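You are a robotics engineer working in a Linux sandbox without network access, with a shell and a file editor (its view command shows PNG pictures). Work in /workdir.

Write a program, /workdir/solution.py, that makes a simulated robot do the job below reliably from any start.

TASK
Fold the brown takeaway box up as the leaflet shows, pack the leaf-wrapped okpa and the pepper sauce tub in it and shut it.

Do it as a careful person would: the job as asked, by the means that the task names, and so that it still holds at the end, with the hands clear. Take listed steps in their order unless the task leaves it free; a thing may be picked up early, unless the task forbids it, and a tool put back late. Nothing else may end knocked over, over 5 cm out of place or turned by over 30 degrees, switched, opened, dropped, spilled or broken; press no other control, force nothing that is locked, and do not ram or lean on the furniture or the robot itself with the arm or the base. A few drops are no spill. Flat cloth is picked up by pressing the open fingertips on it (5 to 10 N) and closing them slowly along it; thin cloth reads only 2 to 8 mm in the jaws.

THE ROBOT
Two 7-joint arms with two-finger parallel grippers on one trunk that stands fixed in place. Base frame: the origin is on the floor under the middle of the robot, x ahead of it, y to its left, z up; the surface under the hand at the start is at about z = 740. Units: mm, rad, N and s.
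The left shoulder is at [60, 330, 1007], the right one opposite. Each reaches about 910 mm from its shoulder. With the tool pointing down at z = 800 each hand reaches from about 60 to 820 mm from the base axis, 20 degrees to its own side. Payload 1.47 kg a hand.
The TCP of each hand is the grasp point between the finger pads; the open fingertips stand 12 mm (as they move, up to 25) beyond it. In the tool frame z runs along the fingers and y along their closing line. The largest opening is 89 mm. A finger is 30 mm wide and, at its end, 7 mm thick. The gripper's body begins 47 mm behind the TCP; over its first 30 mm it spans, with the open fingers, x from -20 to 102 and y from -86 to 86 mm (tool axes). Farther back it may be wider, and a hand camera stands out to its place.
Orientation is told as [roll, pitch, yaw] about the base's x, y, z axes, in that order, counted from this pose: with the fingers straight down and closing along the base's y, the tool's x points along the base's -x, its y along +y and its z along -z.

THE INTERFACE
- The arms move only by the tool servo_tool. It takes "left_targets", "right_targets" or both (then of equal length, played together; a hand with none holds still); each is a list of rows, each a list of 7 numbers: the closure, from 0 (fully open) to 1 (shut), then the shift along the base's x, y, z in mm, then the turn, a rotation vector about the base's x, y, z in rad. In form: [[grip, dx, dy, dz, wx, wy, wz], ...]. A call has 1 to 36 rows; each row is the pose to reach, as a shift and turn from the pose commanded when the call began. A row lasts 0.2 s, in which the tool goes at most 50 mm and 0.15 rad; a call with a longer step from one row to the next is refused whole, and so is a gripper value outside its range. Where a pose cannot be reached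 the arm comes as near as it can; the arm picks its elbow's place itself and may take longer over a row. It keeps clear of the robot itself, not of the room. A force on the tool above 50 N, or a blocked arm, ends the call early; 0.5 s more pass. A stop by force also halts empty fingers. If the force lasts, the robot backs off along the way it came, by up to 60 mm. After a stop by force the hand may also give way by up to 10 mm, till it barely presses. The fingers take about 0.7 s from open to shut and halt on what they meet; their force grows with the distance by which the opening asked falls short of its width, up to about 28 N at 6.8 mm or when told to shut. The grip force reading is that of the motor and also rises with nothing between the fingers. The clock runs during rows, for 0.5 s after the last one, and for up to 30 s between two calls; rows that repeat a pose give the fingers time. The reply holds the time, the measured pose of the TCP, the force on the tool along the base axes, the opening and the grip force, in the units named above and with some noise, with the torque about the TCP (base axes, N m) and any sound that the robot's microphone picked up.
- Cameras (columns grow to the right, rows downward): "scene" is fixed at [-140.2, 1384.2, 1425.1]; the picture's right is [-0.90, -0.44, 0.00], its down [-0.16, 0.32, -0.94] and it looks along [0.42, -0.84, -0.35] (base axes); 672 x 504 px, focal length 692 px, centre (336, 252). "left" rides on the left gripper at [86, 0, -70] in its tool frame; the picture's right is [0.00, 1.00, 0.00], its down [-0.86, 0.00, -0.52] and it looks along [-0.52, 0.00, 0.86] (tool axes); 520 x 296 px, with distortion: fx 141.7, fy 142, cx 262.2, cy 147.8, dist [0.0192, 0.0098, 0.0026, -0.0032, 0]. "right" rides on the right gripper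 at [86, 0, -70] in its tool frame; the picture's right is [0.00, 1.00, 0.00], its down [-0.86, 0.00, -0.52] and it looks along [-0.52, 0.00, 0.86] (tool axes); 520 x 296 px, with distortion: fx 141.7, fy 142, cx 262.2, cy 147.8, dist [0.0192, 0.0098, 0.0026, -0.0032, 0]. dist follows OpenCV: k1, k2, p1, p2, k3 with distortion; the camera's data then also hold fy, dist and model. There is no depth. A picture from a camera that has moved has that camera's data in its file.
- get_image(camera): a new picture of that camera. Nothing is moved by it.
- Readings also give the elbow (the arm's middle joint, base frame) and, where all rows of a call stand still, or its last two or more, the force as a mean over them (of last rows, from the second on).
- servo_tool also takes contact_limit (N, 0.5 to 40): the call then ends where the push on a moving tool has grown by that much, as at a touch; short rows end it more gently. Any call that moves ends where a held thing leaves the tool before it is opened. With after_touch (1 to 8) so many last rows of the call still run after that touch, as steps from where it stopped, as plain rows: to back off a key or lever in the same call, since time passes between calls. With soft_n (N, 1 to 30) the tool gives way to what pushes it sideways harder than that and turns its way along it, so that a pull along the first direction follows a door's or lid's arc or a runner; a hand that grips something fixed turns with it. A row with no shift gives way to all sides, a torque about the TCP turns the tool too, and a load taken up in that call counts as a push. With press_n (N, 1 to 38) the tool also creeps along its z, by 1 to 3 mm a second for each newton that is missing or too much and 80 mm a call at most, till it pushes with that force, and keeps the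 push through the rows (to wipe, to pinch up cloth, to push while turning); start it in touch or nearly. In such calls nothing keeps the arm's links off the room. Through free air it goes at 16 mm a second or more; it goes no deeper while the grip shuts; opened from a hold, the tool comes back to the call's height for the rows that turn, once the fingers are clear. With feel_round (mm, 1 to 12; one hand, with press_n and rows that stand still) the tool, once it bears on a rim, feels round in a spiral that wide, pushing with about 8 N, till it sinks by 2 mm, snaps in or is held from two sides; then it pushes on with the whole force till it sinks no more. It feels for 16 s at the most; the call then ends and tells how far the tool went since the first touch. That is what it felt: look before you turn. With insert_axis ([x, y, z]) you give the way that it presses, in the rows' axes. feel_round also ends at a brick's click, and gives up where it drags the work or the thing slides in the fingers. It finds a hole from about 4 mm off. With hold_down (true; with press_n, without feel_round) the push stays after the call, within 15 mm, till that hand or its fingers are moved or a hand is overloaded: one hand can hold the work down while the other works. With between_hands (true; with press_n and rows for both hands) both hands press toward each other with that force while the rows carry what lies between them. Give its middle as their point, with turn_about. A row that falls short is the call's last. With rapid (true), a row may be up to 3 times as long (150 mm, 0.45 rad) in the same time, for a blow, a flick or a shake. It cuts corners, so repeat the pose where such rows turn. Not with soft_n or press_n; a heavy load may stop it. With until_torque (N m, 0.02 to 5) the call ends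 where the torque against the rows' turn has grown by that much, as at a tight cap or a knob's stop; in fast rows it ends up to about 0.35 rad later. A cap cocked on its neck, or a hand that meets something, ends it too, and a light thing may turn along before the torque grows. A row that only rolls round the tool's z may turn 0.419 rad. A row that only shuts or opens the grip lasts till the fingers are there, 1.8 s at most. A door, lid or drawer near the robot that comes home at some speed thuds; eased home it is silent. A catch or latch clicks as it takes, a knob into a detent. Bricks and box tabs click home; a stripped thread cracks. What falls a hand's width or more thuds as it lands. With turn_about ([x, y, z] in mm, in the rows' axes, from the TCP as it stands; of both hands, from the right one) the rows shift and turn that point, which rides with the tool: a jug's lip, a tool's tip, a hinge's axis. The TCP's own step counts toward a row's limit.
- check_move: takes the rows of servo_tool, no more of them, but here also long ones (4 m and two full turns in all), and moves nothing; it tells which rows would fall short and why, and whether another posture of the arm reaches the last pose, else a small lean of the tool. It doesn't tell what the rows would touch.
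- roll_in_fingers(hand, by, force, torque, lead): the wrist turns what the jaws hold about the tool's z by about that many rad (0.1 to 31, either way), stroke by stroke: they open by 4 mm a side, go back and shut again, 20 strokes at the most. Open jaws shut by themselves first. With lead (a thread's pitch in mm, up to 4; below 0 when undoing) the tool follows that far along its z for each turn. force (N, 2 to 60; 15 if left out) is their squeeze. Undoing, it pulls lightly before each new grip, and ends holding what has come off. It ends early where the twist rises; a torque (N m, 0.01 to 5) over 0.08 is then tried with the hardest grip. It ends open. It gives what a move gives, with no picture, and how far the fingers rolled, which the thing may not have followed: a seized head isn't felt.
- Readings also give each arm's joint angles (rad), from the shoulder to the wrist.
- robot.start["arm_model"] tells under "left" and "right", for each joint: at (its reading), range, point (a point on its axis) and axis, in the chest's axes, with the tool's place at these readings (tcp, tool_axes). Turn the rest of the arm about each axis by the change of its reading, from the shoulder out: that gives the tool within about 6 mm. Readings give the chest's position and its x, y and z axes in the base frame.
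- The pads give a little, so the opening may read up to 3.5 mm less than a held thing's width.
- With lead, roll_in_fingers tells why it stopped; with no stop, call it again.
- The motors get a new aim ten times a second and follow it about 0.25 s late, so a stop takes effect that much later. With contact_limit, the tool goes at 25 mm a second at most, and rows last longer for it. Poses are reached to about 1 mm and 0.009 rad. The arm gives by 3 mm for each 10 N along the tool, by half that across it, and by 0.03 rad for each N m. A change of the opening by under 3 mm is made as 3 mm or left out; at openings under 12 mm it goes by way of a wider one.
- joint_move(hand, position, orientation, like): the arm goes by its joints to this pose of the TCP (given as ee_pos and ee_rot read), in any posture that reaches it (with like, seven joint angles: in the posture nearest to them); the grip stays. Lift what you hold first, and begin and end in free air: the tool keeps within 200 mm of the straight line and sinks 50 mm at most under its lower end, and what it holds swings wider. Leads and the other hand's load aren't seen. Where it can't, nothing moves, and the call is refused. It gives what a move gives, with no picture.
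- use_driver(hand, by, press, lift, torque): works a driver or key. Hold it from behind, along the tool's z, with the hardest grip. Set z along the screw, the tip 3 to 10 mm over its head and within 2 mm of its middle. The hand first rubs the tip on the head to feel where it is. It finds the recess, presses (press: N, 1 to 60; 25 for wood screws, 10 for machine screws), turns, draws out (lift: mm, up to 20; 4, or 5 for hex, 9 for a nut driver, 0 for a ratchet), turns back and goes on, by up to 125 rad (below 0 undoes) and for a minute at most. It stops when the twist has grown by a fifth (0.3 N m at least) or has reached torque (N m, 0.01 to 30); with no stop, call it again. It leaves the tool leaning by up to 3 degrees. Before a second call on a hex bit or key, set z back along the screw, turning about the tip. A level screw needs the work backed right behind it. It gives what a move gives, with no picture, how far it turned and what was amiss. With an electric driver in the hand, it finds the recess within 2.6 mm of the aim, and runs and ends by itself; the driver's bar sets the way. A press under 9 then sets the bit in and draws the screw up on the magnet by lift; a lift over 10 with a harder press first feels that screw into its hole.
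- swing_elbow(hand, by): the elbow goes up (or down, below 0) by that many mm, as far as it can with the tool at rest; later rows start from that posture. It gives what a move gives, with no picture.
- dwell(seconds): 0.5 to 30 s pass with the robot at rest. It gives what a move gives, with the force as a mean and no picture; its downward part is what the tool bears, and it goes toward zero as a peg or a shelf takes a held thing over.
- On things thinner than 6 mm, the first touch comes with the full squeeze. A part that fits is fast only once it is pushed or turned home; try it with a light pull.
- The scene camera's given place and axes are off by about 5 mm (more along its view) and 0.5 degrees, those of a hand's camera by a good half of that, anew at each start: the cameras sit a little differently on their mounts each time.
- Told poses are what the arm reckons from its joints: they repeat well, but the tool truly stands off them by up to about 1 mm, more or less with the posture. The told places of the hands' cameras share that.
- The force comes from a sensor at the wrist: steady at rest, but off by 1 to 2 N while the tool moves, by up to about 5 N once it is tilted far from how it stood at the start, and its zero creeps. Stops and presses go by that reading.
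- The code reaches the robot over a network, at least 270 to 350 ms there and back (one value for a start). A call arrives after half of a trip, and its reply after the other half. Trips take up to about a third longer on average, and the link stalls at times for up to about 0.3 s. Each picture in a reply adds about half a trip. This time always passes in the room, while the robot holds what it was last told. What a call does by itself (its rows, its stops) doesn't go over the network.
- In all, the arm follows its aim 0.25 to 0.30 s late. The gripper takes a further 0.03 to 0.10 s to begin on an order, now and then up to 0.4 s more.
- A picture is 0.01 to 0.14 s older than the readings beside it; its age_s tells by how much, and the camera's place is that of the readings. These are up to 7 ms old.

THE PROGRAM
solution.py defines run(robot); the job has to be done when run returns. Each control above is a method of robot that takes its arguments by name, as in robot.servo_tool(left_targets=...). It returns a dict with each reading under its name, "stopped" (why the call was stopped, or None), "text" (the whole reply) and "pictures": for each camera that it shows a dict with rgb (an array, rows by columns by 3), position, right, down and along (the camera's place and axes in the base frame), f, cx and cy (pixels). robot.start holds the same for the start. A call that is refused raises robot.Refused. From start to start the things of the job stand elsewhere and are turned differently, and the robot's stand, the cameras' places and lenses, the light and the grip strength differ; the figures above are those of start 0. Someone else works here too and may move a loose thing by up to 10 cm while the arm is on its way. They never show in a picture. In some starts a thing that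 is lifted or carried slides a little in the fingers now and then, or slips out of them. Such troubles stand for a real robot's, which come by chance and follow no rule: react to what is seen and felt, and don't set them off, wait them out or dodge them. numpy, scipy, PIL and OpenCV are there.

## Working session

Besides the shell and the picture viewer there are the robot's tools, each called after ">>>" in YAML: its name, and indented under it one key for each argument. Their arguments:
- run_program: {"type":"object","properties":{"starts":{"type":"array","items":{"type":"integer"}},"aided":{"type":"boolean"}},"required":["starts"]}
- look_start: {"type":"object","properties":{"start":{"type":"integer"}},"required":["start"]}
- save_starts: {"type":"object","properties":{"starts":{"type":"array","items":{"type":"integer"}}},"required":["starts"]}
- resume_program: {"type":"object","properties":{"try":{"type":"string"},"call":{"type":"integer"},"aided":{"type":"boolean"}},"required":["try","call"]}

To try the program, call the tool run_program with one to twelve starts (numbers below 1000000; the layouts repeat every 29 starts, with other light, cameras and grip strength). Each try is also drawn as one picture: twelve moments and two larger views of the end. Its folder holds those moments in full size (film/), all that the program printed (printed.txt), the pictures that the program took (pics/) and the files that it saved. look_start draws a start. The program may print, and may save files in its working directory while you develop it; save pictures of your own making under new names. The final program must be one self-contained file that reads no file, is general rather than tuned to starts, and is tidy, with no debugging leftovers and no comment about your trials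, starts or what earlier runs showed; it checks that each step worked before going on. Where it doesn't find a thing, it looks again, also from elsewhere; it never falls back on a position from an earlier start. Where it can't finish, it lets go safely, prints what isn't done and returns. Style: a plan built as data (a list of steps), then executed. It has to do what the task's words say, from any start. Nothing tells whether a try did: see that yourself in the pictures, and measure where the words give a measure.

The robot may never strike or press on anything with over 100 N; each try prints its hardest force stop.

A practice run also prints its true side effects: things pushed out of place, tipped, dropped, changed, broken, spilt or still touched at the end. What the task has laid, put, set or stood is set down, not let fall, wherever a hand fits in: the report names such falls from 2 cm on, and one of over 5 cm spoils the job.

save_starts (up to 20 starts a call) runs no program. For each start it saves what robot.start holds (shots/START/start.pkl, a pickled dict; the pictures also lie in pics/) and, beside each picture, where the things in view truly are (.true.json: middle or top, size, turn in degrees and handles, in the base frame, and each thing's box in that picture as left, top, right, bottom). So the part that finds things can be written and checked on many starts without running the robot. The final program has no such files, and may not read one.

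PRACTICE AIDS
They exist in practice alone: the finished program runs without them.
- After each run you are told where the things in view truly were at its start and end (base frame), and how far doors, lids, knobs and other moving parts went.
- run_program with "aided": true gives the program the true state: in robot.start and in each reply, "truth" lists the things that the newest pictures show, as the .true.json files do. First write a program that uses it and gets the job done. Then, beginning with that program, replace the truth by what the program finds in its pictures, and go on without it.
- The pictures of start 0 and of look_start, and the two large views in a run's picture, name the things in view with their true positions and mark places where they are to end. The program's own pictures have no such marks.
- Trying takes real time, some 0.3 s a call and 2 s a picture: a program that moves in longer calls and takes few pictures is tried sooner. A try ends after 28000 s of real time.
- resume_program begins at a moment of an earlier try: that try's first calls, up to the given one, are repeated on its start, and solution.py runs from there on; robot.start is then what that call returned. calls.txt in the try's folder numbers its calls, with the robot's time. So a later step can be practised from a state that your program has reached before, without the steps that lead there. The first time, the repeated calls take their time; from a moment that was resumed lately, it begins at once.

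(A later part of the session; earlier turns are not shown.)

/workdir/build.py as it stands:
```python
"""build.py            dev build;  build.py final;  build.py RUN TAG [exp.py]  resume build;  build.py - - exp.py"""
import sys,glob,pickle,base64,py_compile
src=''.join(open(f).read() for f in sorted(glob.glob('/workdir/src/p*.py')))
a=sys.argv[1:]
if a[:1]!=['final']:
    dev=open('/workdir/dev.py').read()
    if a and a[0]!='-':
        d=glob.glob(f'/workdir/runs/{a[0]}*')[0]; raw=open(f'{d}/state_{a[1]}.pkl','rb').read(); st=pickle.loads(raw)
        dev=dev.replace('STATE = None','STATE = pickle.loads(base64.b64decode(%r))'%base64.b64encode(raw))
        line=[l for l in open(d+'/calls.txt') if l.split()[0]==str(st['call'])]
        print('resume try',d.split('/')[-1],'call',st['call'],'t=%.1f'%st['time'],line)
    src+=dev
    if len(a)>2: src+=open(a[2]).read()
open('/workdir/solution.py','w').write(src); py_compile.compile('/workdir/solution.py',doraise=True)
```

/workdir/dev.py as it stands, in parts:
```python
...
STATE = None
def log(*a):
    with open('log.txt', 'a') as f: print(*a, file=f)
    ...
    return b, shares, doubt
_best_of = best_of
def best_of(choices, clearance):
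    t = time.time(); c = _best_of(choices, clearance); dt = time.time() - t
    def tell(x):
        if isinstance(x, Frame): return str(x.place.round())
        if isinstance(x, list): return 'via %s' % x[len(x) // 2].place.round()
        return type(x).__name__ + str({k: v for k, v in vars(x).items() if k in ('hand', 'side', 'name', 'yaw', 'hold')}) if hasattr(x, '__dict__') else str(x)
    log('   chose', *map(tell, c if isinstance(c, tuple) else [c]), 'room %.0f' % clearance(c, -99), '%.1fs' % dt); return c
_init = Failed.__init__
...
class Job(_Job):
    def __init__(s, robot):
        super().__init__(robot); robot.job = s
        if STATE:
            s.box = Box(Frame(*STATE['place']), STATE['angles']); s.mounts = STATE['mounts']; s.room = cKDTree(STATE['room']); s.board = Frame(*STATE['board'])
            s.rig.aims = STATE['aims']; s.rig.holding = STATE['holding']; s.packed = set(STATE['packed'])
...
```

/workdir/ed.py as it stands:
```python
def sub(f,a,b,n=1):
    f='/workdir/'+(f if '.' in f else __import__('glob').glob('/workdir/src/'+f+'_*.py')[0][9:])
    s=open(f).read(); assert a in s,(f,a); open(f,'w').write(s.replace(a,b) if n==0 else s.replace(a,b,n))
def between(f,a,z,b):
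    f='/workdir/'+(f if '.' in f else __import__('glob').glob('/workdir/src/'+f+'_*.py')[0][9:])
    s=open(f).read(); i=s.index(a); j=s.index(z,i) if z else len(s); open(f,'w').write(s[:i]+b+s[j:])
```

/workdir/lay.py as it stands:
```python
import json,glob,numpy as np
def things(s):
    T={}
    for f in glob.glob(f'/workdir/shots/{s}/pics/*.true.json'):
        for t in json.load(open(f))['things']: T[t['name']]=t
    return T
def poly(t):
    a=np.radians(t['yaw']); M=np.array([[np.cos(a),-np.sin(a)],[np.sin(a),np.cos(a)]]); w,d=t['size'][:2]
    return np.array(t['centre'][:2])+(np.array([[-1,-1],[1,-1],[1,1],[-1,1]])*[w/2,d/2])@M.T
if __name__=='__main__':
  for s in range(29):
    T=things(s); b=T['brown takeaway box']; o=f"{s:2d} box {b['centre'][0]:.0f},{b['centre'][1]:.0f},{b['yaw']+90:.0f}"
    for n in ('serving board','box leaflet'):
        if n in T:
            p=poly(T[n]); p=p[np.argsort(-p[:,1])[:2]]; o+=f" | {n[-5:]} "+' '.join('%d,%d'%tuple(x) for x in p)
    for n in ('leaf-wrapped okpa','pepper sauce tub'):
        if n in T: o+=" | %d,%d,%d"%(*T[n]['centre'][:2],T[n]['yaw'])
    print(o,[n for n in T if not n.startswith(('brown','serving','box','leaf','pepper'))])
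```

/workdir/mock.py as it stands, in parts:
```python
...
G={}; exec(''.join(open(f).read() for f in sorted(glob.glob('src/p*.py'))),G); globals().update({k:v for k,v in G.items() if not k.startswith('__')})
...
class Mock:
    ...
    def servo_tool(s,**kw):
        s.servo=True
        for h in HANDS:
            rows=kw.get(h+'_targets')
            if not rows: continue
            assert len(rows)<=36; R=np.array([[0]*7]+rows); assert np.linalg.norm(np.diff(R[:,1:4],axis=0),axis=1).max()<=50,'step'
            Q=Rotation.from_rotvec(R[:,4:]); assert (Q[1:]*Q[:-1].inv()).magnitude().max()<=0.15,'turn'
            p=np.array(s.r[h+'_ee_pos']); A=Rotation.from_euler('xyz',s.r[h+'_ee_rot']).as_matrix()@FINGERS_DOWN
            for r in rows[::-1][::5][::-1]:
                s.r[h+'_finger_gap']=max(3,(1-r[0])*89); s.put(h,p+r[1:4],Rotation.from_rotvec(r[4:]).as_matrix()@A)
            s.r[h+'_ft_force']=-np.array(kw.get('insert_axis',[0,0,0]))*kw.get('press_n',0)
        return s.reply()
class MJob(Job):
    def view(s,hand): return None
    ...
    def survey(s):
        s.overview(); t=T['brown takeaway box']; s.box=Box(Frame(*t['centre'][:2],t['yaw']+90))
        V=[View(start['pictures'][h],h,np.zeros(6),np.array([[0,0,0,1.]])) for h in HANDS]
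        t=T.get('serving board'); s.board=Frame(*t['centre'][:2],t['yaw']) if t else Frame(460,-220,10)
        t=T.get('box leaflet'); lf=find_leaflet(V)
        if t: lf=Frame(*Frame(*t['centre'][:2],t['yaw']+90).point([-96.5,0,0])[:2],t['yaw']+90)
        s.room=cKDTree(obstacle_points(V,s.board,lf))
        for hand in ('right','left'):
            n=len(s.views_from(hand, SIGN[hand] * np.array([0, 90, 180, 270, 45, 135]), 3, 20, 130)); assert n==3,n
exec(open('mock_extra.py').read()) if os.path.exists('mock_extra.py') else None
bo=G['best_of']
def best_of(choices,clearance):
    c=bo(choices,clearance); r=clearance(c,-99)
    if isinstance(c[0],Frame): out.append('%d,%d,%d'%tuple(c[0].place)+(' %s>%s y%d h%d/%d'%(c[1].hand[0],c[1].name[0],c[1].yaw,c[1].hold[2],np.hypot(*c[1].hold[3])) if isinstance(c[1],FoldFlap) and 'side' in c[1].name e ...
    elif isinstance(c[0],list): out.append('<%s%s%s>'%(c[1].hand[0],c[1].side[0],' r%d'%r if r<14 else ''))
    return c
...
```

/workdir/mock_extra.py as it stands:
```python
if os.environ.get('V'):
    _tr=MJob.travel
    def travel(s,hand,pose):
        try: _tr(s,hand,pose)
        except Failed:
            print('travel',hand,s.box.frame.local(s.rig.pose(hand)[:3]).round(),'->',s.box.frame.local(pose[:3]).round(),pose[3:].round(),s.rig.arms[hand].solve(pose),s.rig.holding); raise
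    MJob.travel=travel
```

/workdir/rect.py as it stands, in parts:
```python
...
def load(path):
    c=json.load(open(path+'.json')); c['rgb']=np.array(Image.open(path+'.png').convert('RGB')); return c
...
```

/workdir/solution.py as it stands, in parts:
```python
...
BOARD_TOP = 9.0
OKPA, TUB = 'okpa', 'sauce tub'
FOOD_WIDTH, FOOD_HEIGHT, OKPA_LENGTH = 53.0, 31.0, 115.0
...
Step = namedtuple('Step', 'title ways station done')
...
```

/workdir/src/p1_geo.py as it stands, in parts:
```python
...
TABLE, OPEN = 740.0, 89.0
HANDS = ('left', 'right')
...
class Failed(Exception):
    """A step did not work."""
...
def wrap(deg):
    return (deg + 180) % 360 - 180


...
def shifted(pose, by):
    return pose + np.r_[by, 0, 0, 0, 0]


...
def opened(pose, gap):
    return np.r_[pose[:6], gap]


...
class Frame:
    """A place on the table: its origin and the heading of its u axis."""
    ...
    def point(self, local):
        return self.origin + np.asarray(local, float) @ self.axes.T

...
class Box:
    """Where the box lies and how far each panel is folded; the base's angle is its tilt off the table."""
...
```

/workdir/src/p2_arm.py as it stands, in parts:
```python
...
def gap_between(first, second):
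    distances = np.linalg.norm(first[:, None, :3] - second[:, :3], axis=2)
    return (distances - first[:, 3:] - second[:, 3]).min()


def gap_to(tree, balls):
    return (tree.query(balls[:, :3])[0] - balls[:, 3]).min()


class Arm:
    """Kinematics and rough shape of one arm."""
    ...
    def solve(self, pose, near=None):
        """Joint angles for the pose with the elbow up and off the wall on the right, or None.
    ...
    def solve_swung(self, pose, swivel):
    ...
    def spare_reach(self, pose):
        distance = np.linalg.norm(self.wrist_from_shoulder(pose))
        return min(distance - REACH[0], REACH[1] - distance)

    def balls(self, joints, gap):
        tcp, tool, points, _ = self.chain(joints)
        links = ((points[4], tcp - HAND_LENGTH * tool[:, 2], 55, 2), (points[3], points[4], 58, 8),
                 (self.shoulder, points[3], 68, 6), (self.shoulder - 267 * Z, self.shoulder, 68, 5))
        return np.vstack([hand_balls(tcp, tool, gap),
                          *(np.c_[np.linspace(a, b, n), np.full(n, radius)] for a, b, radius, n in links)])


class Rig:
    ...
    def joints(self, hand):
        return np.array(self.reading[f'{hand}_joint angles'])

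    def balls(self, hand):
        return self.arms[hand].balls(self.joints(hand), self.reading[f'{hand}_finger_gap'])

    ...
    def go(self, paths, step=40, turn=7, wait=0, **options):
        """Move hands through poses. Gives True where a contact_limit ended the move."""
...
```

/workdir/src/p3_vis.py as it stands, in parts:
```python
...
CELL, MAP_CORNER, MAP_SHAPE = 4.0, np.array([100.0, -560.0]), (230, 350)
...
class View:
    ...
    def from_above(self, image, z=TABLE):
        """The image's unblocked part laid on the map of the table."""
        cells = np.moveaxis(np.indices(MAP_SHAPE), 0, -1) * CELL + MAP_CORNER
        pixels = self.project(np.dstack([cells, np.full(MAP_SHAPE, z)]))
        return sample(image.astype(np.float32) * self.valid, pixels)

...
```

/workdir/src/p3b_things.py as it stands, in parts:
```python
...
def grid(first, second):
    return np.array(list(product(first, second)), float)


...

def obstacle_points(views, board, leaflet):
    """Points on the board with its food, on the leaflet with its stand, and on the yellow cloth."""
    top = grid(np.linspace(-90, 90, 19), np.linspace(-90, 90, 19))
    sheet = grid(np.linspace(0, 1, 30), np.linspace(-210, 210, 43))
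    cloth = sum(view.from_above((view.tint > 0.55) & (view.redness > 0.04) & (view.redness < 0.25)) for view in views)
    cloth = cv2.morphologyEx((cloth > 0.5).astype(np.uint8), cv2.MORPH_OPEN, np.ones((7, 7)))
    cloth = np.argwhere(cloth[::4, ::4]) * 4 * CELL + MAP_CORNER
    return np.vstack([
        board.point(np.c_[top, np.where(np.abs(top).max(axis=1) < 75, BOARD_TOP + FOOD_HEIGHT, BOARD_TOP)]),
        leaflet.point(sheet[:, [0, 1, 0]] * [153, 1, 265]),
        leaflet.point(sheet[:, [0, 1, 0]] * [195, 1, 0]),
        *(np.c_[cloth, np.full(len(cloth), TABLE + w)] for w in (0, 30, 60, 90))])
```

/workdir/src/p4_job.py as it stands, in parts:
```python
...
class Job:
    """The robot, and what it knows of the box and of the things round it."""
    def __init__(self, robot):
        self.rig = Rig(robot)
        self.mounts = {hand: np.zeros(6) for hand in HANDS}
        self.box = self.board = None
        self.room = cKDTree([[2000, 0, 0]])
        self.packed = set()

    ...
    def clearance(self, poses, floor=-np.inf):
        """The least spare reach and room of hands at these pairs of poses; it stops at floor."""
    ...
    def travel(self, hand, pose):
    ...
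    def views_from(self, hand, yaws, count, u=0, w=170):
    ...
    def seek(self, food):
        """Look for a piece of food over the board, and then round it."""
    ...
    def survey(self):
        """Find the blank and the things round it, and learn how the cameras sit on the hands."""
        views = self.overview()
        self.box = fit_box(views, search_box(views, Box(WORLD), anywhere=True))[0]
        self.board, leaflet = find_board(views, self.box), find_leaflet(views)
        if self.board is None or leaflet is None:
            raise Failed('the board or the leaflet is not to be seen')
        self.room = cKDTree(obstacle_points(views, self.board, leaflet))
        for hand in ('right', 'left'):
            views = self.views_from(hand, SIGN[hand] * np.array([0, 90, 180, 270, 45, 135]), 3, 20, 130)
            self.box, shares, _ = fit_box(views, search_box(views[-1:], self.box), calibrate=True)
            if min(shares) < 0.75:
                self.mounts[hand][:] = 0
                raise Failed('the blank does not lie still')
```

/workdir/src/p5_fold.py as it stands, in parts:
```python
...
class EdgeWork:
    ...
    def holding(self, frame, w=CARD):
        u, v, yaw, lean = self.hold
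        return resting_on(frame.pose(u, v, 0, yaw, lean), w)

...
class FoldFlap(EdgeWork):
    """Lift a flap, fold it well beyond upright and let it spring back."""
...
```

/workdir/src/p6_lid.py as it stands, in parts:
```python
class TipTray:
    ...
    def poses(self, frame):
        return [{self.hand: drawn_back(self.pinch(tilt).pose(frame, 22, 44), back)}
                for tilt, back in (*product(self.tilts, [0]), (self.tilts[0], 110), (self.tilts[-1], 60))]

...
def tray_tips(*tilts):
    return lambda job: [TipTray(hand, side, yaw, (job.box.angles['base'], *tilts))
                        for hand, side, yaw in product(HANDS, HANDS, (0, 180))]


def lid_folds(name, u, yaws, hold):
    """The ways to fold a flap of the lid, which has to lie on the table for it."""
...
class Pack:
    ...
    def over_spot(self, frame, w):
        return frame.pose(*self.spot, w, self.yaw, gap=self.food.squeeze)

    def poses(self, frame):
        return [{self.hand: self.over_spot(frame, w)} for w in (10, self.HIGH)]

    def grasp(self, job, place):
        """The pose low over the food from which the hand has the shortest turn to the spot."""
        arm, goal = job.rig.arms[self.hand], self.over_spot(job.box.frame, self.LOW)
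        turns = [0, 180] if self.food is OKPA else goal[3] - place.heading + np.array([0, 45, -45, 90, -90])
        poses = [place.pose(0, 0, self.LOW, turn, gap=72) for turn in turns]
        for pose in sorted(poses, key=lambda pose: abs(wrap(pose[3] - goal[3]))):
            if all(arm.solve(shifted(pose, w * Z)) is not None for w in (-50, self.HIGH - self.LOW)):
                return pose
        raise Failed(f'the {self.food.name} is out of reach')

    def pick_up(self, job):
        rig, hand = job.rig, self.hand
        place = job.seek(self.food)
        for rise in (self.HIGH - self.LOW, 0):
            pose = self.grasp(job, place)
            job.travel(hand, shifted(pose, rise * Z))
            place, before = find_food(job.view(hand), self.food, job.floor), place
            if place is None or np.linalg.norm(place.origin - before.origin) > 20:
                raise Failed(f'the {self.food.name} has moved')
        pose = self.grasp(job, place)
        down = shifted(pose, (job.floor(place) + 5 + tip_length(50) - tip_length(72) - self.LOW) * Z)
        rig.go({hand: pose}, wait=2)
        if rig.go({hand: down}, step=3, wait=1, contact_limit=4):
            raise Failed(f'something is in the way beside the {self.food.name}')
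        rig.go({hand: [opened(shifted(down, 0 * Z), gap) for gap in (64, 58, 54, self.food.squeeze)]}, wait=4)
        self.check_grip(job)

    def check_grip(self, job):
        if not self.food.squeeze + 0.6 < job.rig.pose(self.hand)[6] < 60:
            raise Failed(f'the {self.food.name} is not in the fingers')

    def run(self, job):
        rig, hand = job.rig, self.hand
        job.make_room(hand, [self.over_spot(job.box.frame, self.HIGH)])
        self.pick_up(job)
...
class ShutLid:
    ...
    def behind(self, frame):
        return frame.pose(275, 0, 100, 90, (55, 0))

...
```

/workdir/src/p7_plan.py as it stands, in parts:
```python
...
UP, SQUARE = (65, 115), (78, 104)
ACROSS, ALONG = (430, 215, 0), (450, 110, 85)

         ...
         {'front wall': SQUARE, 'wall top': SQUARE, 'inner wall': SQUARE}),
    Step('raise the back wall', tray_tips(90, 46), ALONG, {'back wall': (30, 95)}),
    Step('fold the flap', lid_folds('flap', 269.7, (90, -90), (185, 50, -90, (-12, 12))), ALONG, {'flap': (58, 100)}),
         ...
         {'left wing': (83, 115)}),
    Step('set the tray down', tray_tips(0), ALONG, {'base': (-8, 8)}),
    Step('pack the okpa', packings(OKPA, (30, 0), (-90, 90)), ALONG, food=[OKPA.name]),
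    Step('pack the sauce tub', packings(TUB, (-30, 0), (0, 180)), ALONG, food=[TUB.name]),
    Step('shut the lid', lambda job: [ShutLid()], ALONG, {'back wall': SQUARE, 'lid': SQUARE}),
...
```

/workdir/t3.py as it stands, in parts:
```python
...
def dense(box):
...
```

```bash
cd /workdir && cat > t5.py <<'E'
from t3 import *
import pickle
start=pickle.load(open('shots/20/start.pkl','rb'))
class R: pass
R.start=start; job=Job(R); arm=job.rig.arms['left']
for F in (Frame(450,110,85),Frame(480,100,80)):
  for yaw in (180,0):
    w=FoldFlap('left wing','left',yaw,205,(200,-45,-90,(-30,-5)))
    for p in w.poses(F)[:3]:
        j=arm.solve_swung(p['left'],30); print(yaw,round(arm.spare_reach(p['left'])),None if j is None else j.round(1),arm.solve(p['left']) is not None, job.clearance([p]))
E
python3 t5.py; grep -n "lwing\| over\|hold" runs/043_start20/log.txt | cut -c1-150
```

```text
180 50 None False -inf
180 66 [-2.   0.5  1.7  2.9 -1.1  0.5  2.3] True 9.298054509175245
180 95 [-2.4  0.7  2.3  2.8 -0.7  0.9  2. ] True 9.298054509175245
0 50 None False -inf
0 66 [-2.   0.5  1.7  2.9 -1.1  0.5 -0.9] True 9.298054509175245
0 95 [-2.4  0.7  2.3  2.8 -0.7  0.9 -1.1] True 9.298054509175245
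180 99 None False -inf
180 115 [-1.7  0.5  1.5  2.7 -1.1  0.5  2.2] True -3.2088870810464414
180 142 [-2.1  0.6  2.1  2.7 -0.7  0.8  1.9] True -3.2088870810464414
0 99 None False -inf
0 115 [-1.7  0.5  1.5  2.7 -1.1  0.5 -1. ] True -3.2088870810464414
0 142 [-2.1  0.6  2.1  2.7 -0.7  0.8 -1.2] True -3.2088870810464414
8: over l:205.5,-38.2,25.1 F0.9,-0.8,3.4 r:203.1,54.2,4.1 F-7.9,3.5,29.1 c47 FW=89 IW=93 LBE=89 LS=89 LF=74 RBE=87 RLW=160 RS=89 WT=86 box=452,121,742
11:hold l:253.4,153.3,170.8 F0.3,-0.3,-0.1 r:200.1,-45.2,3.8 F-10.1,7.6,30.1 c140 IW=93 LBE=89 LS=89 LF=74 RBE=87 RFE=90 RLW=95 RS=89 WT=86 box=456,12
18: over l:205.1,36.1,24.6 F-0.2,1.2,3.3 r:202.1,-49.9,3.5 F-1.9,0.7,29.1 c20 IW=93 LBE=89 LLW=158 LS=89 LF=74 RBE=87 RFE=90 RLW=95 RS=89 WT=86 box=46
20:lwing l:211.2,69.3,166.8 F0.1,0.0,-0.3 r:196.7,-43.4,100.6 F0.6,0.4,0.0 c30 IW=93 LBE=89 LLW=94 LS=89 LF=74 RBE=87 RFE=90 RLW=95 RS=89 WT=86 box=45
```

```bash
cd /workdir && cat > t5.py <<'E'
from t3 import *
import pickle
start=pickle.load(open('shots/20/start.pkl','rb'))
class R: pass
R.start=start; job=Job(R); arm=job.rig.arms['left']
for F in (Frame(450,110,85),Frame(440,110,80)):
    w=FoldFlap('left wing','left',180,205,(200,-45,-90,(-30,-5)))
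    for a in (90,120,140,162):
        print(a,*[None if j is None else j.round(1) for j in (arm.solve_swung(w.behind(F,a),s) for s in (0,15,30,50))])
E
python3 t5.py
```

```text
90 [ 0.  -0.2  0.   2.9  0.1  0.2  1.4] [-2.3  0.3  2.1  2.9 -0.8  0.3  2.1] [-2.   0.5  1.8  2.8 -1.2  0.5  2.3] [-1.9  0.9  1.7  2.8 -1.4  0.8  2.4]
120 [-0.1 -0.1  0.   3.  -0.3 -0.3  1.7] None None [-2.   0.9  1.6  2.9 -1.9  0.6  2.7]
140 [-0.2 -0.   0.2  3.  -0.2 -0.3  1.7] None None None
162 [ 0.2  0.  -0.3  3.  -0.2 -0.4  1.6] None None None
90 [ 0.  -0.2 -0.   2.9  0.2  0.2  1.2] [-2.2  0.3  2.1  2.9 -0.7  0.3  1.9] [-2.   0.5  1.8  2.8 -1.1  0.5  2.2] [-1.9  0.9  1.7  2.8 -1.4  0.8  2.3]
120 None None [-2.   0.5  1.6  2.8 -1.9  0.2  2.8] [-2.   0.9  1.6  2.8 -1.8  0.6  2.6]
140 None None None None
162 [ 0.3  0.1 -0.5  2.9 -0.6 -0.4  1.8] [-1.3  0.3  1.5  2.9  0.7 -0.4  0.7] None None
```

```bash
cd /workdir && cat > t4.py <<'E'
from t3 import *
import pickle
start=pickle.load(open('shots/20/start.pkl','rb')); arms={h:Arm(start,h) for h in HANDS}
for name,u0,yaw,F,up in (('left wing',205,180,Frame(430,110,50),{}),('left wing',205,180,Frame(430,130,45),{}),('flap',269.7,90,Frame(440,110,85),{'left wing':93}),('right wing',205,180,Frame(440,110,85),{'left wing':93,'flap':74})):
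    trees=[]
    for t in (42,53):
        pts=dense(Box(F,A|up|{'base':t,'back wall':t})); trees.append(cKDTree(pts[pts[:,2]>TABLE+8]))
    res=[]
    w=FoldFlap(name,'left',yaw,u0,(0,0,0,(0,0))); L=[]
    for p in w.poses(F):
        j=arms['left'].solve(p['left']); L.append(None if j is None else arms['left'].balls(j,44))
    print(arms['left'].solve(w.poses(F)[0]['left']).round(1))
    if any(l is None for l in L): print(name,yaw,'noik'); continue
    for u,v,hy,lu,lv in product((150,165,180,200),(-55,-45,-30,0,30,45),(-90,0,180),(-10,-20,-30),(-24,-12,0,12)):
        w.hold=(u,v,hy,(lu,lv)); q=w.holding(F); j=arms['right'].solve(q); j2=arms['right'].solve(w.holding(F,110))
        if j is None or j2 is None: continue
        B=arms['right'].balls(j,0); B2=arms['right'].balls(j2,0)
        a=min(gap_to(t,B) for t in trees); b=min(min(gap_between(B,l) for l in L),gap_between(B2,L[-1])); r=min(arms['right'].spare_reach(w.holding(F,h)) for h in (3,110))
        res.append((round(min(a+8,b,r)),round(a),round(b),round(r),w.hold))
    print(name,yaw,F.place,*sorted(res,reverse=True)[:5])
E
python3 t4.py
```

```text
[-1.2  0.6  1.   2.5 -0.8  0.1  1.3]
left wing 180 [430. 110.  50.] (31, 23, 41, 32, (165, -55, 180, (-20, 0))) (31, 23, 36, 33, (165, -45, 180, (-20, 0))) (29, 23, 39, 29, (165, -30, 180, (-20, -12))) (28, 26, 28, 34, (165, -30, 180, (-20, 0))) (27, 23, 47, 27, (165, -45, 180, (-20, -12)))
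[-1.2  0.6  1.   2.5 -0.5  0.1  0.9]
left wing 180 [430. 130.  45.] (24, 16, 31, 50, (180, -55, 180, (-30, 12))) (24, 16, 26, 38, (150, 0, -90, (-20, -12))) (23, 23, 41, 23, (165, -55, 180, (-20, 0))) (23, 23, 36, 23, (165, -45, 180, (-20, 0))) (23, 22, 39, 23, (165, -30, 180, (-20, -12)))
[-1.5  0.6  1.2  2.4 -0.1  0.7 -0.3]
flap 90 [440. 110.  85.] (24, 16, 26, 56, (200, 45, -90, (-20, 12))) (24, 16, 26, 31, (180, 45, -90, (-10, 12))) (23, 21, 23, 54, (150, 0, -90, (-20, 0))) (23, 15, 26, 81, (150, 0, -90, (-20, 12))) (22, 16, 26, 22, (150, 0, -90, (-20, -12)))
[-0.6  0.7  0.8  1.8 -0.5  1.4  1.9]
right wing 180 [440. 110.  85.] (28, 26, 28, 56, (165, 30, 180, (-20, 0))) (26, 23, 26, 33, (200, 45, -90, (-20, 0))) (26, 18, 39, 81, (165, 30, 180, (-20, 12))) (26, 18, 36, 63, (165, 45, 180, (-20, 0))) (26, 18, 29, 50, (200, 30, -90, (-20, 12)))
```

```bash
cd /workdir && python3 - <<'E'
from ed import *
between('p7',"ACROSS, ALONG =","\nPLAN","ACROSS, ASLANT, ALONG = (430, 215, 0), (430, 110, 50), (440, 110, 85)\n")
between('p7',"    Step('raise the back wall'","    Step('set the tray","""    Step('raise the back wall', tray_tips(90, 46), ASLANT, {'back wall': (30, 95)}),
    Step('fold the left wing', lid_folds('left wing', 200, (180, 0), (180, -50, 180, (-27, 10))), ASLANT,
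         {'left wing': (83, 115)}),
    Step('fold the flap', lid_folds('flap', 269.7, (90, -90), (150, 0, -90, (-20, 0))), ALONG, {'flap': (58, 100)}),
    Step('fold the right wing', lid_folds('right wing', 205, (180, 0), (200, 45, -90, (-20, 0))), ALONG,
         {'right wing': (83, 115)}),
""")
s=open('mock_extra.py').read()
open('mock_extra.py','w').write(s+'''
def _ff(view,food,floor):
    b=job.board; t=T.get('leaf-wrapped okpa' if food is G['OKPA'] else 'pepper sauce tub')
    return Frame(*t['centre'][:2],t['yaw']) if t else b
G['find_food']=_ff
def _cp(s,food): s.views_from('right',(0,-90,90,180),1); s.packed.add(food.name)
MJob.check_packed=_cp
''')
sub('mock.py',"max(3,(1-r[0])*89)","max(3,(1-r[0])*89)+2*(48<(1-r[0])*89<49.5)")
E
timeout 550 python3 mock.py | sed 's/^\([0-9]*\) .*| 485/\1 485/'
```

```text
   J7 WRAP right
0 485,205,10 <ll> | 430,130,50 <ll> | 430,130,50 | 440,110,85 <ll> | 440,110,85 | 440,110,85 | 440,110,85 | 440,110,85 | 440,110,85 | worst [15. -6.] J 70 4s
   J7 WRAP right
1 485,205,10 <ll> | 430,110,50 <ll> | 430,110,50 | 440,110,85 <ll> | 440,110,85 | 440,110,85 | 440,110,85 | 440,110,85 | 440,110,85 | worst [15. -6.] J 71 4s
   NOIK right [-210.  -35.  103.]
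   J7 WRAP right
2 485,205,10 <ll> | 430,110,50 <ll> | 430,110,50 | 440,110,85 <ll> | 440,110,85 | 440,110,85 | 440,110,85 | 440,110,85 | 440,110,85 | worst [15. -6.] J 70 4s
   NOIK right [-206.  -40.  103.]
   J7 WRAP right
3 485,205,10 <ll> | 430,110,50 <ll> | 430,110,50 | 440,110,85 <ll> | 440,110,85 | 440,110,85 | 440,110,85 | 440,110,85 | 440,110,85 | worst [15. -6.] J 70 4s
   J7 WRAP right
4 485,205,10 <ll> | 430,110,50 <ll> | 430,110,50 | 440,110,85 <ll> | 440,110,85 | 440,110,85 | 440,110,85 | 440,110,85 | 440,110,85 | worst [15. -6.] J 72 4s
5 485,205,10 <ll> | 430,110,50 <ll> | 430,110,50 | 440,110,85 <ll> | 440,110,85 | 440,110,85 | 440,110,85 | 440,110,85 | 440,110,85 | worst [15. -6.] J 71 4s
6 485,225,10 <ll> | 450,170,60 <ll> | 430,110,50 <ll> | 440,110,85 <ll> | 440,110,85 | 440,110,85 | 440,110,85 | 440,170,75 <ll> | 440,170,75 | worst [11. -6.] J 73 8s
7 485,205,20 <ll> | 430,110,50 <ll> | 430,110,50 | 440,110,85 <ll> | 440,110,85 | 440,110,85 | 440,110,85 | 440,110,85 | 440,110,85 | worst [15. -6.] J 72 8s
8 485,205,10 <ll> | 430,110,50 <ll> | 430,110,50 | 440,110,85 <ll> | 440,110,85 | 440,110,85 | 440,110,85 | 440,110,85 | 440,110,85 | worst [15. -6.] J 70 4s
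9 485,205,10 <ll> | 410,130,50 <ll> | 410,130,50 | 440,110,85 <ll> | 440,110,85 | 440,110,85 | 440,110,85 | 440,110,85 | 440,110,85 | worst [15. -6.] J 70 4s
10 485,205,10 <ll> | 430,110,50 <ll> | 430,110,50 | 440,110,85 <ll> | 440,110,85 | 440,110,85 | 440,110,85 | 440,110,85 | 440,110,85 | worst [15. -6.] J 70 4s
11 485,225,10 <ll> | 450,150,50 <ll> | 430,110,50 <ll> | 440,110,85 <ll> | 440,110,85 | 440,110,85 | 440,110,85 | 440,110,85 | 440,110,85 | worst [11. -5.] J 71 5s
12 485,205,10 <ll> | 430,110,50 <ll> | 430,110,50 | 440,110,85 <ll> | 440,110,85 | 440,110,85 | 440,110,85 | 440,110,85 | 440,110,85 | worst [15. -6.] J 70 4s
13 485,205,10 <ll> | 430,110,50 <ll> | 430,110,50 | 440,110,85 <ll> | 440,110,85 | 440,110,85 | 440,110,85 | 440,110,85 | 440,110,85 | worst [15. -6.] J 71 4s
14 485,205,10 <ll> | 430,150,50 <ll> | 430,150,50 | 440,110,85 <ll> | 440,110,85 | 440,110,85 | 440,110,85 | 440,110,85 | 440,130,85 <ll> | worst [15. -6.] J 74 4s
15 485,205,10 <ll> | 430,110,50 <ll> | 430,110,50 | 440,110,85 <ll> | 440,110,85 | 440,110,85 | 440,110,85 | 440,110,85 | 440,110,85 | worst [15. -7.] J 70 4s
16 485,205,10 <ll> | 430,110,50 <ll> | 430,110,50 | 440,110,85 <ll> | 440,110,85 | 440,110,85 | 440,110,85 | 440,110,85 | 440,110,85 | worst [15. -5.] J 72 4s
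   J7 WRAP right
17 485,205,10 <ll> | 430,110,50 <ll> | 430,110,50 | 440,110,85 <ll> | 440,110,85 | 440,110,85 | 440,110,85 | 440,110,85 | 440,110,85 | worst [15. -6.] J 70 4s
18 485,205,10 <ll> | 430,110,50 <ll> | 430,110,50 | 440,110,85 <ll> | 440,110,85 | 440,110,85 | 440,110,85 | 440,110,85 | 440,110,85 | worst [15. -6.] J 70 4s
   J7 WRAP right
19 485,205,10 <ll> | 430,110,50 <ll> | 430,110,50 | 440,110,85 <ll> | 440,110,85 | 440,110,85 | 440,110,85 | 440,110,85 | 440,110,85 | worst [15. -6.] J 70 4s
20 485,205,10 <ll> | 430,110,50 <ll> | 430,110,50 | 440,110,85 <ll> | 440,110,85 | 440,110,85 | 440,110,85 | 440,110,85 | 440,110,85 | worst [15. -6.] J 73 4s
21 485,205,10 <ll> | 430,110,50 <ll> | 430,110,50 | 440,110,85 <ll> | 440,110,85 | 440,110,85 | 440,110,85 | 440,110,85 | 440,110,85 | worst [15. -6.] J 70 4s
22 485,205,10 <ll> | 430,110,50 <ll> | 430,110,50 | 440,110,85 <ll> | 440,110,85 | 440,110,85 | 440,110,85 | 440,110,85 | 440,110,85 | worst [15. -6.] J 70 3s
23 485,205,10 <ll> | 390,150,50 <ll> | 390,150,50 | 440,110,85 <ll> | 440,110,85 | 440,110,85 | 440,110,85 | 440,110,85 | 440,150,85 <ll> | worst [15. -6.] J 69 4s
   J7 WRAP right
   NOIK right [-313.   97.  103.]
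24 485,205,10 <ll> | 430,110,50 <ll> | 430,110,50 | 440,110,85 <ll> | 440,110,85 | 440,110,85 | 440,110,85 | 440,110,85 | 440,110,85 | worst [15. -6.] J 71 4s
25 485,205,10 <ll> | 410,110,50 <ll> | 410,110,50 | 440,110,85 <ll> | 440,110,85 | 440,110,85 | 440,110,85 | 440,110,85 | 440,110,85 | worst [15. -5.] J 72 4s
   NOIK right [-169.   -7.  103.]
   J7 WRAP right
26 485,205,10 <ll> | 430,110,50 <ll> | 430,110,50 | 440,110,85 <ll> | 440,110,85 | 440,110,85 | 440,110,85 | 440,110,85 | 440,110,85 | worst [15. -5.] J 71 4s
27 485,205,10 <ll> | 430,110,50 <ll> | 430,110,50 | 440,110,85 <ll> | 440,110,85 | 440,110,85 | 440,110,85 | 440,110,85 | 440,110,85 | worst [15. -6.] J 72 4s
28 485,205,10 <ll> | 430,110,50 <ll> | 430,110,50 | 440,110,85 <ll> | 440,110,85 | 440,110,85 | 440,110,85 | 440,110,85 | 440,110,85 | worst [15. -6.] J 70 4s
```

```bash
cd /workdir && python3 - <<'E'
from ed import *
between('p6','    def grasp(self','    def check_grip','''    def grasp(self, job, place):
        """The pose low over the food from which the wrist has the shortest turn to the spot."""
        arm, goal = job.rig.arms[self.hand], self.over_spot(job.box.frame, self.LOW)
        turns = [0, 180] if self.food is OKPA else goal[3] - place.heading + np.array([0, 45, -45, 90, -90])
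        roll = arm.solve(goal)[6]

        def clearance(pose, _):
            ends = [arm.solve(shifted(pose, rise * Z)) for rise in (-50, self.HIGH - self.LOW)]
            if any(joints is None or abs(joints[6] - roll) > 2.4 for joints in ends):
                return -np.inf
            return min(gap_to(job.leaflet, arm.balls(joints, pose[6])) for joints in ends)

        poses = [place.pose(0, 0, self.LOW, turn, gap=72) for turn in turns]
        return best_of(sorted(poses, key=lambda pose: abs(wrap(pose[3] - goal[3]))), clearance)

    def pick_up(self, job):
        rig, hand = job.rig, self.hand
        place = job.seek(self.food)
        for rise in (self.HIGH - self.LOW, 0):
            job.travel(hand, shifted(self.grasp(job, place), rise * Z))
            place, before = find_food(job.view(hand), self.food, job.floor), place
            if place is None or np.linalg.norm(place.origin - before.origin) > 20:
                raise Failed(f'the {self.food.name} has moved')
        pose = self.grasp(job, place)
        rig.go({hand: pose}, wait=2)
        rig.go({hand: shifted(pose, -self.LOW * Z)}, step=3, contact_limit=3)
        ground = rig.pose(hand)[2] - TABLE
        if ground > BOARD_TOP + 5:
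            raise Failed(f'something is in the way beside the {self.food.name}')
        pose = shifted(pose, (ground + 5 - self.LOW) * Z)
        rig.go({hand: [opened(pose, gap) for gap in (72, 64, 58, 54, self.food.squeeze)]}, wait=4)
        self.check_grip(job)

''')
sub('p7',"(30, 0), (-90, 90)","(30, 0), (90, -90)"); sub('p7',"(-30, 0), (0, 180)","(-30, 0), (180, 0)")
between('p3b','def obstacle_points',None,'''def board_points(board):
    """Points on the board and on the food that it carries."""
    top = grid(np.linspace(-90, 90, 19), np.linspace(-90, 90, 19))
    return board.point(np.c_[top, BOARD_TOP + FOOD_HEIGHT * (np.abs(top).max(axis=1) < 75)])


def leaflet_points(leaflet):
    """Points on the leaflet, which leans back, and on its stand."""
    sheet = grid(np.linspace(0, 1, 30), np.linspace(-210, 210, 43))[:, [0, 1, 0]]
    return leaflet.point(np.vstack([sheet * [153, 1, 265], sheet * [195, 1, 0]]))


def cloth_points(views):
    """Points over whatever is yellow."""
    cloth = sum(view.from_above((view.tint > 0.55) & (view.redness > 0.04) & (view.redness < 0.25)) for view in views)
    cloth = cv2.morphologyEx((cloth > 0.5).astype(np.uint8), cv2.MORPH_OPEN, np.ones((7, 7)))
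    cloth = np.argwhere(cloth[::4, ::4]) * 4 * CELL + MAP_CORNER
    return np.vstack([np.c_[cloth, np.full(len(cloth), TABLE + w)] for w in (0, 30, 60, 90)])


''')
sub('p4',"        self.room = cKDTree(obstacle_points(views, self.board, leaflet))\n","""        self.leaflet = cKDTree(leaflet_points(leaflet))
        self.room = cKDTree(np.vstack([board_points(self.board), self.leaflet.data, cloth_points(views)]))
""")
sub('p4',"self.box = self.board = None","self.box = self.board = self.leaflet = None")
sub('dev.py',"s.room = cKDTree(STATE['room']);","s.room = cKDTree(STATE['room']); s.leaflet = cKDTree(STATE['room'][361:361 + 2580]);")
sub('dev.py',"        if isinstance(x, list): return","        if isinstance(x, np.ndarray): return str(x.round())\n        if isinstance(x, list): return")
sub('dev.py',"'name', 'yaw', 'hold')","'name', 'yaw')")
sub('dev.py',"_best_of = best_of\n","""_find_food = find_food
def find_food(view, food, floor):
    F = _find_food(view, food, floor); t = PX.T.get('leaf-wrapped okpa' if food is OKPA else 'pepper sauce tub')
    log('   food', food.name, F and F.place.round(1), t and (t['centre'], t['yaw'], t['tilt'])); return F
_best_of = best_of
""")
sub('dev.py',"    log('   chose', *map","    if not isinstance(c, np.ndarray): log('   chose', *map")
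sub('mock.py',"s.room=cKDTree(obstacle_points(V,s.board,lf))","s.leaflet=cKDTree(leaflet_points(lf)); s.room=cKDTree(np.vstack([board_points(s.board),s.leaflet.data,cloth_points(V)]))")
sub('mock.py',"    if isinstance(c[0],Frame)","    if isinstance(c,np.ndarray): out.append('g%d'%r*(r<14))\n    elif isinstance(c[0],Frame)")
E
timeout 550 python3 mock.py 0 1 2 3 4 6 17 19 24 26| sed 's/^\([0-9]*\) .*| 485/\1 485/'; python3 build.py 050 end
```

```text
resume try 050_start20 call 195 t=471.5 ['195 471.9 s get_image\n']Traceback (most recent call last):
  File "/workdir/mock.py", line 62, in <module>
    if not is_done(job,step): do(job,step)
                              ~~^^^^^^^^^^
  File "<string>", line 1426, in do
  File "<string>", line 1292, in run
  File "<string>", line 1271, in pick_up
  File "<string>", line 1265, in grasp
  File "/workdir/mock.py", line 50, in best_of
    if isinstance(c,np.ndarray): out.append('g%d'%r*(r<14))
                                            ~~~~~~~^^~~~~~
TypeError: can't multiply sequence by non-int of type 'numpy.bool'
```

```bash
cd /workdir && sed -i "s/'g%d'%r\*(r<14)/'g%d'%r*int(r<14)/" mock.py && timeout 550 python3 mock.py 0 1 2 3 4 6 17 19 24 26| sed 's/^\([0-9]*\) .*| 485/\1 485/' | cut -c 1-3,90-200
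```

```text
0 4,85 | 440,110,85    | 440,110,85    | 440,110,85 | worst [ 15. -13.] J 70 4s
1 4,85 | 440,110,85    | 440,110,85    | 440,110,85 | worst [ 15. -13.] J 71 4s
2 4,85 | 440,110,85    | 440,110,85    | 440,110,85 | worst [ 15. -12.] J 70 4s
3 4,85 | 440,110,85    | 440,110,85    | 440,110,85 | worst [ 15. -14.] J 70 4s
4 4,85 | 440,110,85    | 440,110,85    | 440,110,85 | worst [ 15. -12.] J 72 5s
6 40,110,85 | 440,110,85    | 440,170,75 <ll>    | 440,170,75 | worst [ 11. -12.] J 73 9s
17 0,85 | 440,110,85    | 440,110,85    | 440,110,85 | worst [ 15. -13.] J 70 4s
19 0,85 | 440,110,85    | 440,110,85    | 440,110,85 | worst [ 15. -12.] J 70 4s
24 0,85 | 440,110,85    | 440,110,85    | 440,110,85 | worst [ 15. -13.] J 71 5s
26 0,85 | 440,110,85    | 440,110,85    | 440,110,85 | worst [ 15. -13.] J 71 5s
```

>>> resume_program:
  try: "050_start20"
  call: 195
  aided: true

```text
start 20: the program ran to its end; ended at 807 s after 134 calls; force stops 0; side effects: none; picture: runs/051_start20/film.png
truly, at the start (base frame, mm): brown takeaway box middle [411.0, 222.0, 741.0], turned -59.0 degrees; leaf-wrapped okpa middle [367.0, -87.0, 765.0], turned -25.0 degrees; brown takeaway box inside top [412.0, 223.0, 743.0], turned -59.0 degrees; pepper sauce tub middle [326.0, -164.0, 764.0], turned -28.0 degrees; serving board middle [347.0, -124.0, 744.0], turned -28.0 degrees; brown takeaway box right front ear middle [383.0, 69.0, 741.0], turned to -0.0 degrees (shut 90.0, open 0.0); box leaflet middle [703.0, -167.0, 873.0], turned -86.0 degrees; brown takeaway box right side middle [471.0, 122.0, 741.0], turned to 0.0 degrees (shut 90.0, open 0.0); brown takeaway box front wall middle [323.0, 170.0, 741.0], turned to -0.0 degrees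 (shut 90.0, open 0.0); brown takeaway box back wall middle [498.0, 275.0, 741.0], turned to -0.0 degrees (shut 90.0, open 0.0); brown takeaway box left side middle [350.0, 322.0, 741.0], turned to 0.0 degrees (shut 90.0, open 0.0); brown takeaway box wall top middle [299.0, 155.0, 741.0], turned to -0.0 degrees (shut 90.0, open 0.0); brown takeaway box left front ear middle [263.0, 269.0, 741.0], turned to -0.0 degrees (shut 90.0, open 0.0); brown takeaway box left back ear middle [437.0, 374.0, 741.0], turned to 0.0 degrees (shut 90.0, open 0.0); brown takeaway box inner wall middle [275.0, 140.0, 741.0], turned to -0.0 degrees (shut 90.0, open 0.0); brown takeaway box right back ear middle [557.0, 175.0, 741.0], turned to 0.0 degrees (shut 90.0, open 0.0)
truly, at the end (base frame, mm): brown takeaway box middle [438.0, 107.0, 741.0], turned -6.0 degrees; leaf-wrapped okpa middle [367.0, -87.0, 765.0], turned -25.0 degrees; brown takeaway box inside top [438.0, 109.0, 743.0], turned -6.0 degrees; pepper sauce tub middle [326.0, -164.0, 764.0], turned -28.0 degrees; serving board middle [347.0, -124.0, 744.0], turned -28.0 degrees; brown takeaway box lid flap middle [460.0, 327.0, 879.0], turned to 74.6 degrees (shut 90.0, open 0.0); brown takeaway box wall top middle [430.0, 34.0, 792.0], turned to 83.7 degrees (shut 90.0, open 0.0); brown takeaway box front wall middle [430.0, 31.0, 767.0], turned to 89.5 degrees (shut 90.0, open 0.0); brown takeaway box inner wall middle [431.0, 38.0, 768.0], turned to 95.4 degrees (shut 90.0, open 0.0); brown takeaway box left side middle [346.0, 116.0, 767.0], turned to 88.9 degrees (shut 90.0, open 0.0); brown takeaway box lid middle [455.0, 279.0, 816.0], turned to -0.5 degrees (shut 90.0, open 0.0); brown takeaway box right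 lid wing middle [539.0, 261.0, 833.0], turned to 95.5 degrees (shut 90.0, open 0.0); brown takeaway box left lid wing middle [370.0, 278.0, 833.0], turned to 97.1 degrees (shut 90.0, open 0.0); brown takeaway box right side middle [529.0, 98.0, 767.0], turned to 88.9 degrees (shut 90.0, open 0.0); brown takeaway box left back ear middle [382.0, 188.0, 767.0], turned to 86.0 degrees (shut 90.0, open 0.0); box leaflet middle [703.0, -167.0, 873.0], turned -86.0 degrees
truly, parts that move: brown takeaway box right front ear turns from 90 (shut) to 0 (open) degrees: -0 at the start, -0 to 90.8 on the way, 89.6 at the end; brown takeaway box right side turns from 90 (shut) to 0 (open) degrees: 0 at the start, 0 to 89 on the way, 88.9 at the end; brown takeaway box front wall turns from 90 (shut) to 0 (open) degrees: -0 at the start, -0 to 90.5 on the way, 89.5 at the end; brown takeaway box back wall turns from 90 (shut) to 0 (open) degrees: -0 at the start, -0.5 to 89.8 on the way, 38.2 at the end; brown takeaway box left side turns from 90 (shut) to 0 (open) degrees: 0 at the start, 0 to 89 on the way, 88.9 at the end; brown takeaway box wall top turns from 90 (shut) to 0 (open) degrees: -0 at the start, -0 to 84.9 on the way, 83.7 at the end; brown takeaway box left front ear turns from 90 (shut) to 0 (open) degrees: -0 at the start, -0 to 90.8 on the way, 89.6 at the end; brown takeaway box left back ear turns from 90 (shut) to 0 (open) degrees: 0 at the start, 0 to 89.6 on the way, 86 at the end
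t=806 {'BW': 38, 'FW': 90, 'IW': 95, 'LBE': 86, 'LFE': 90, 'LLW': 97, 'LS': 89, 'LF': 75, 'RBE': 87, 'RFE': 90, 'RLW': 96, 'RS': 89, 'WT': 84}
```

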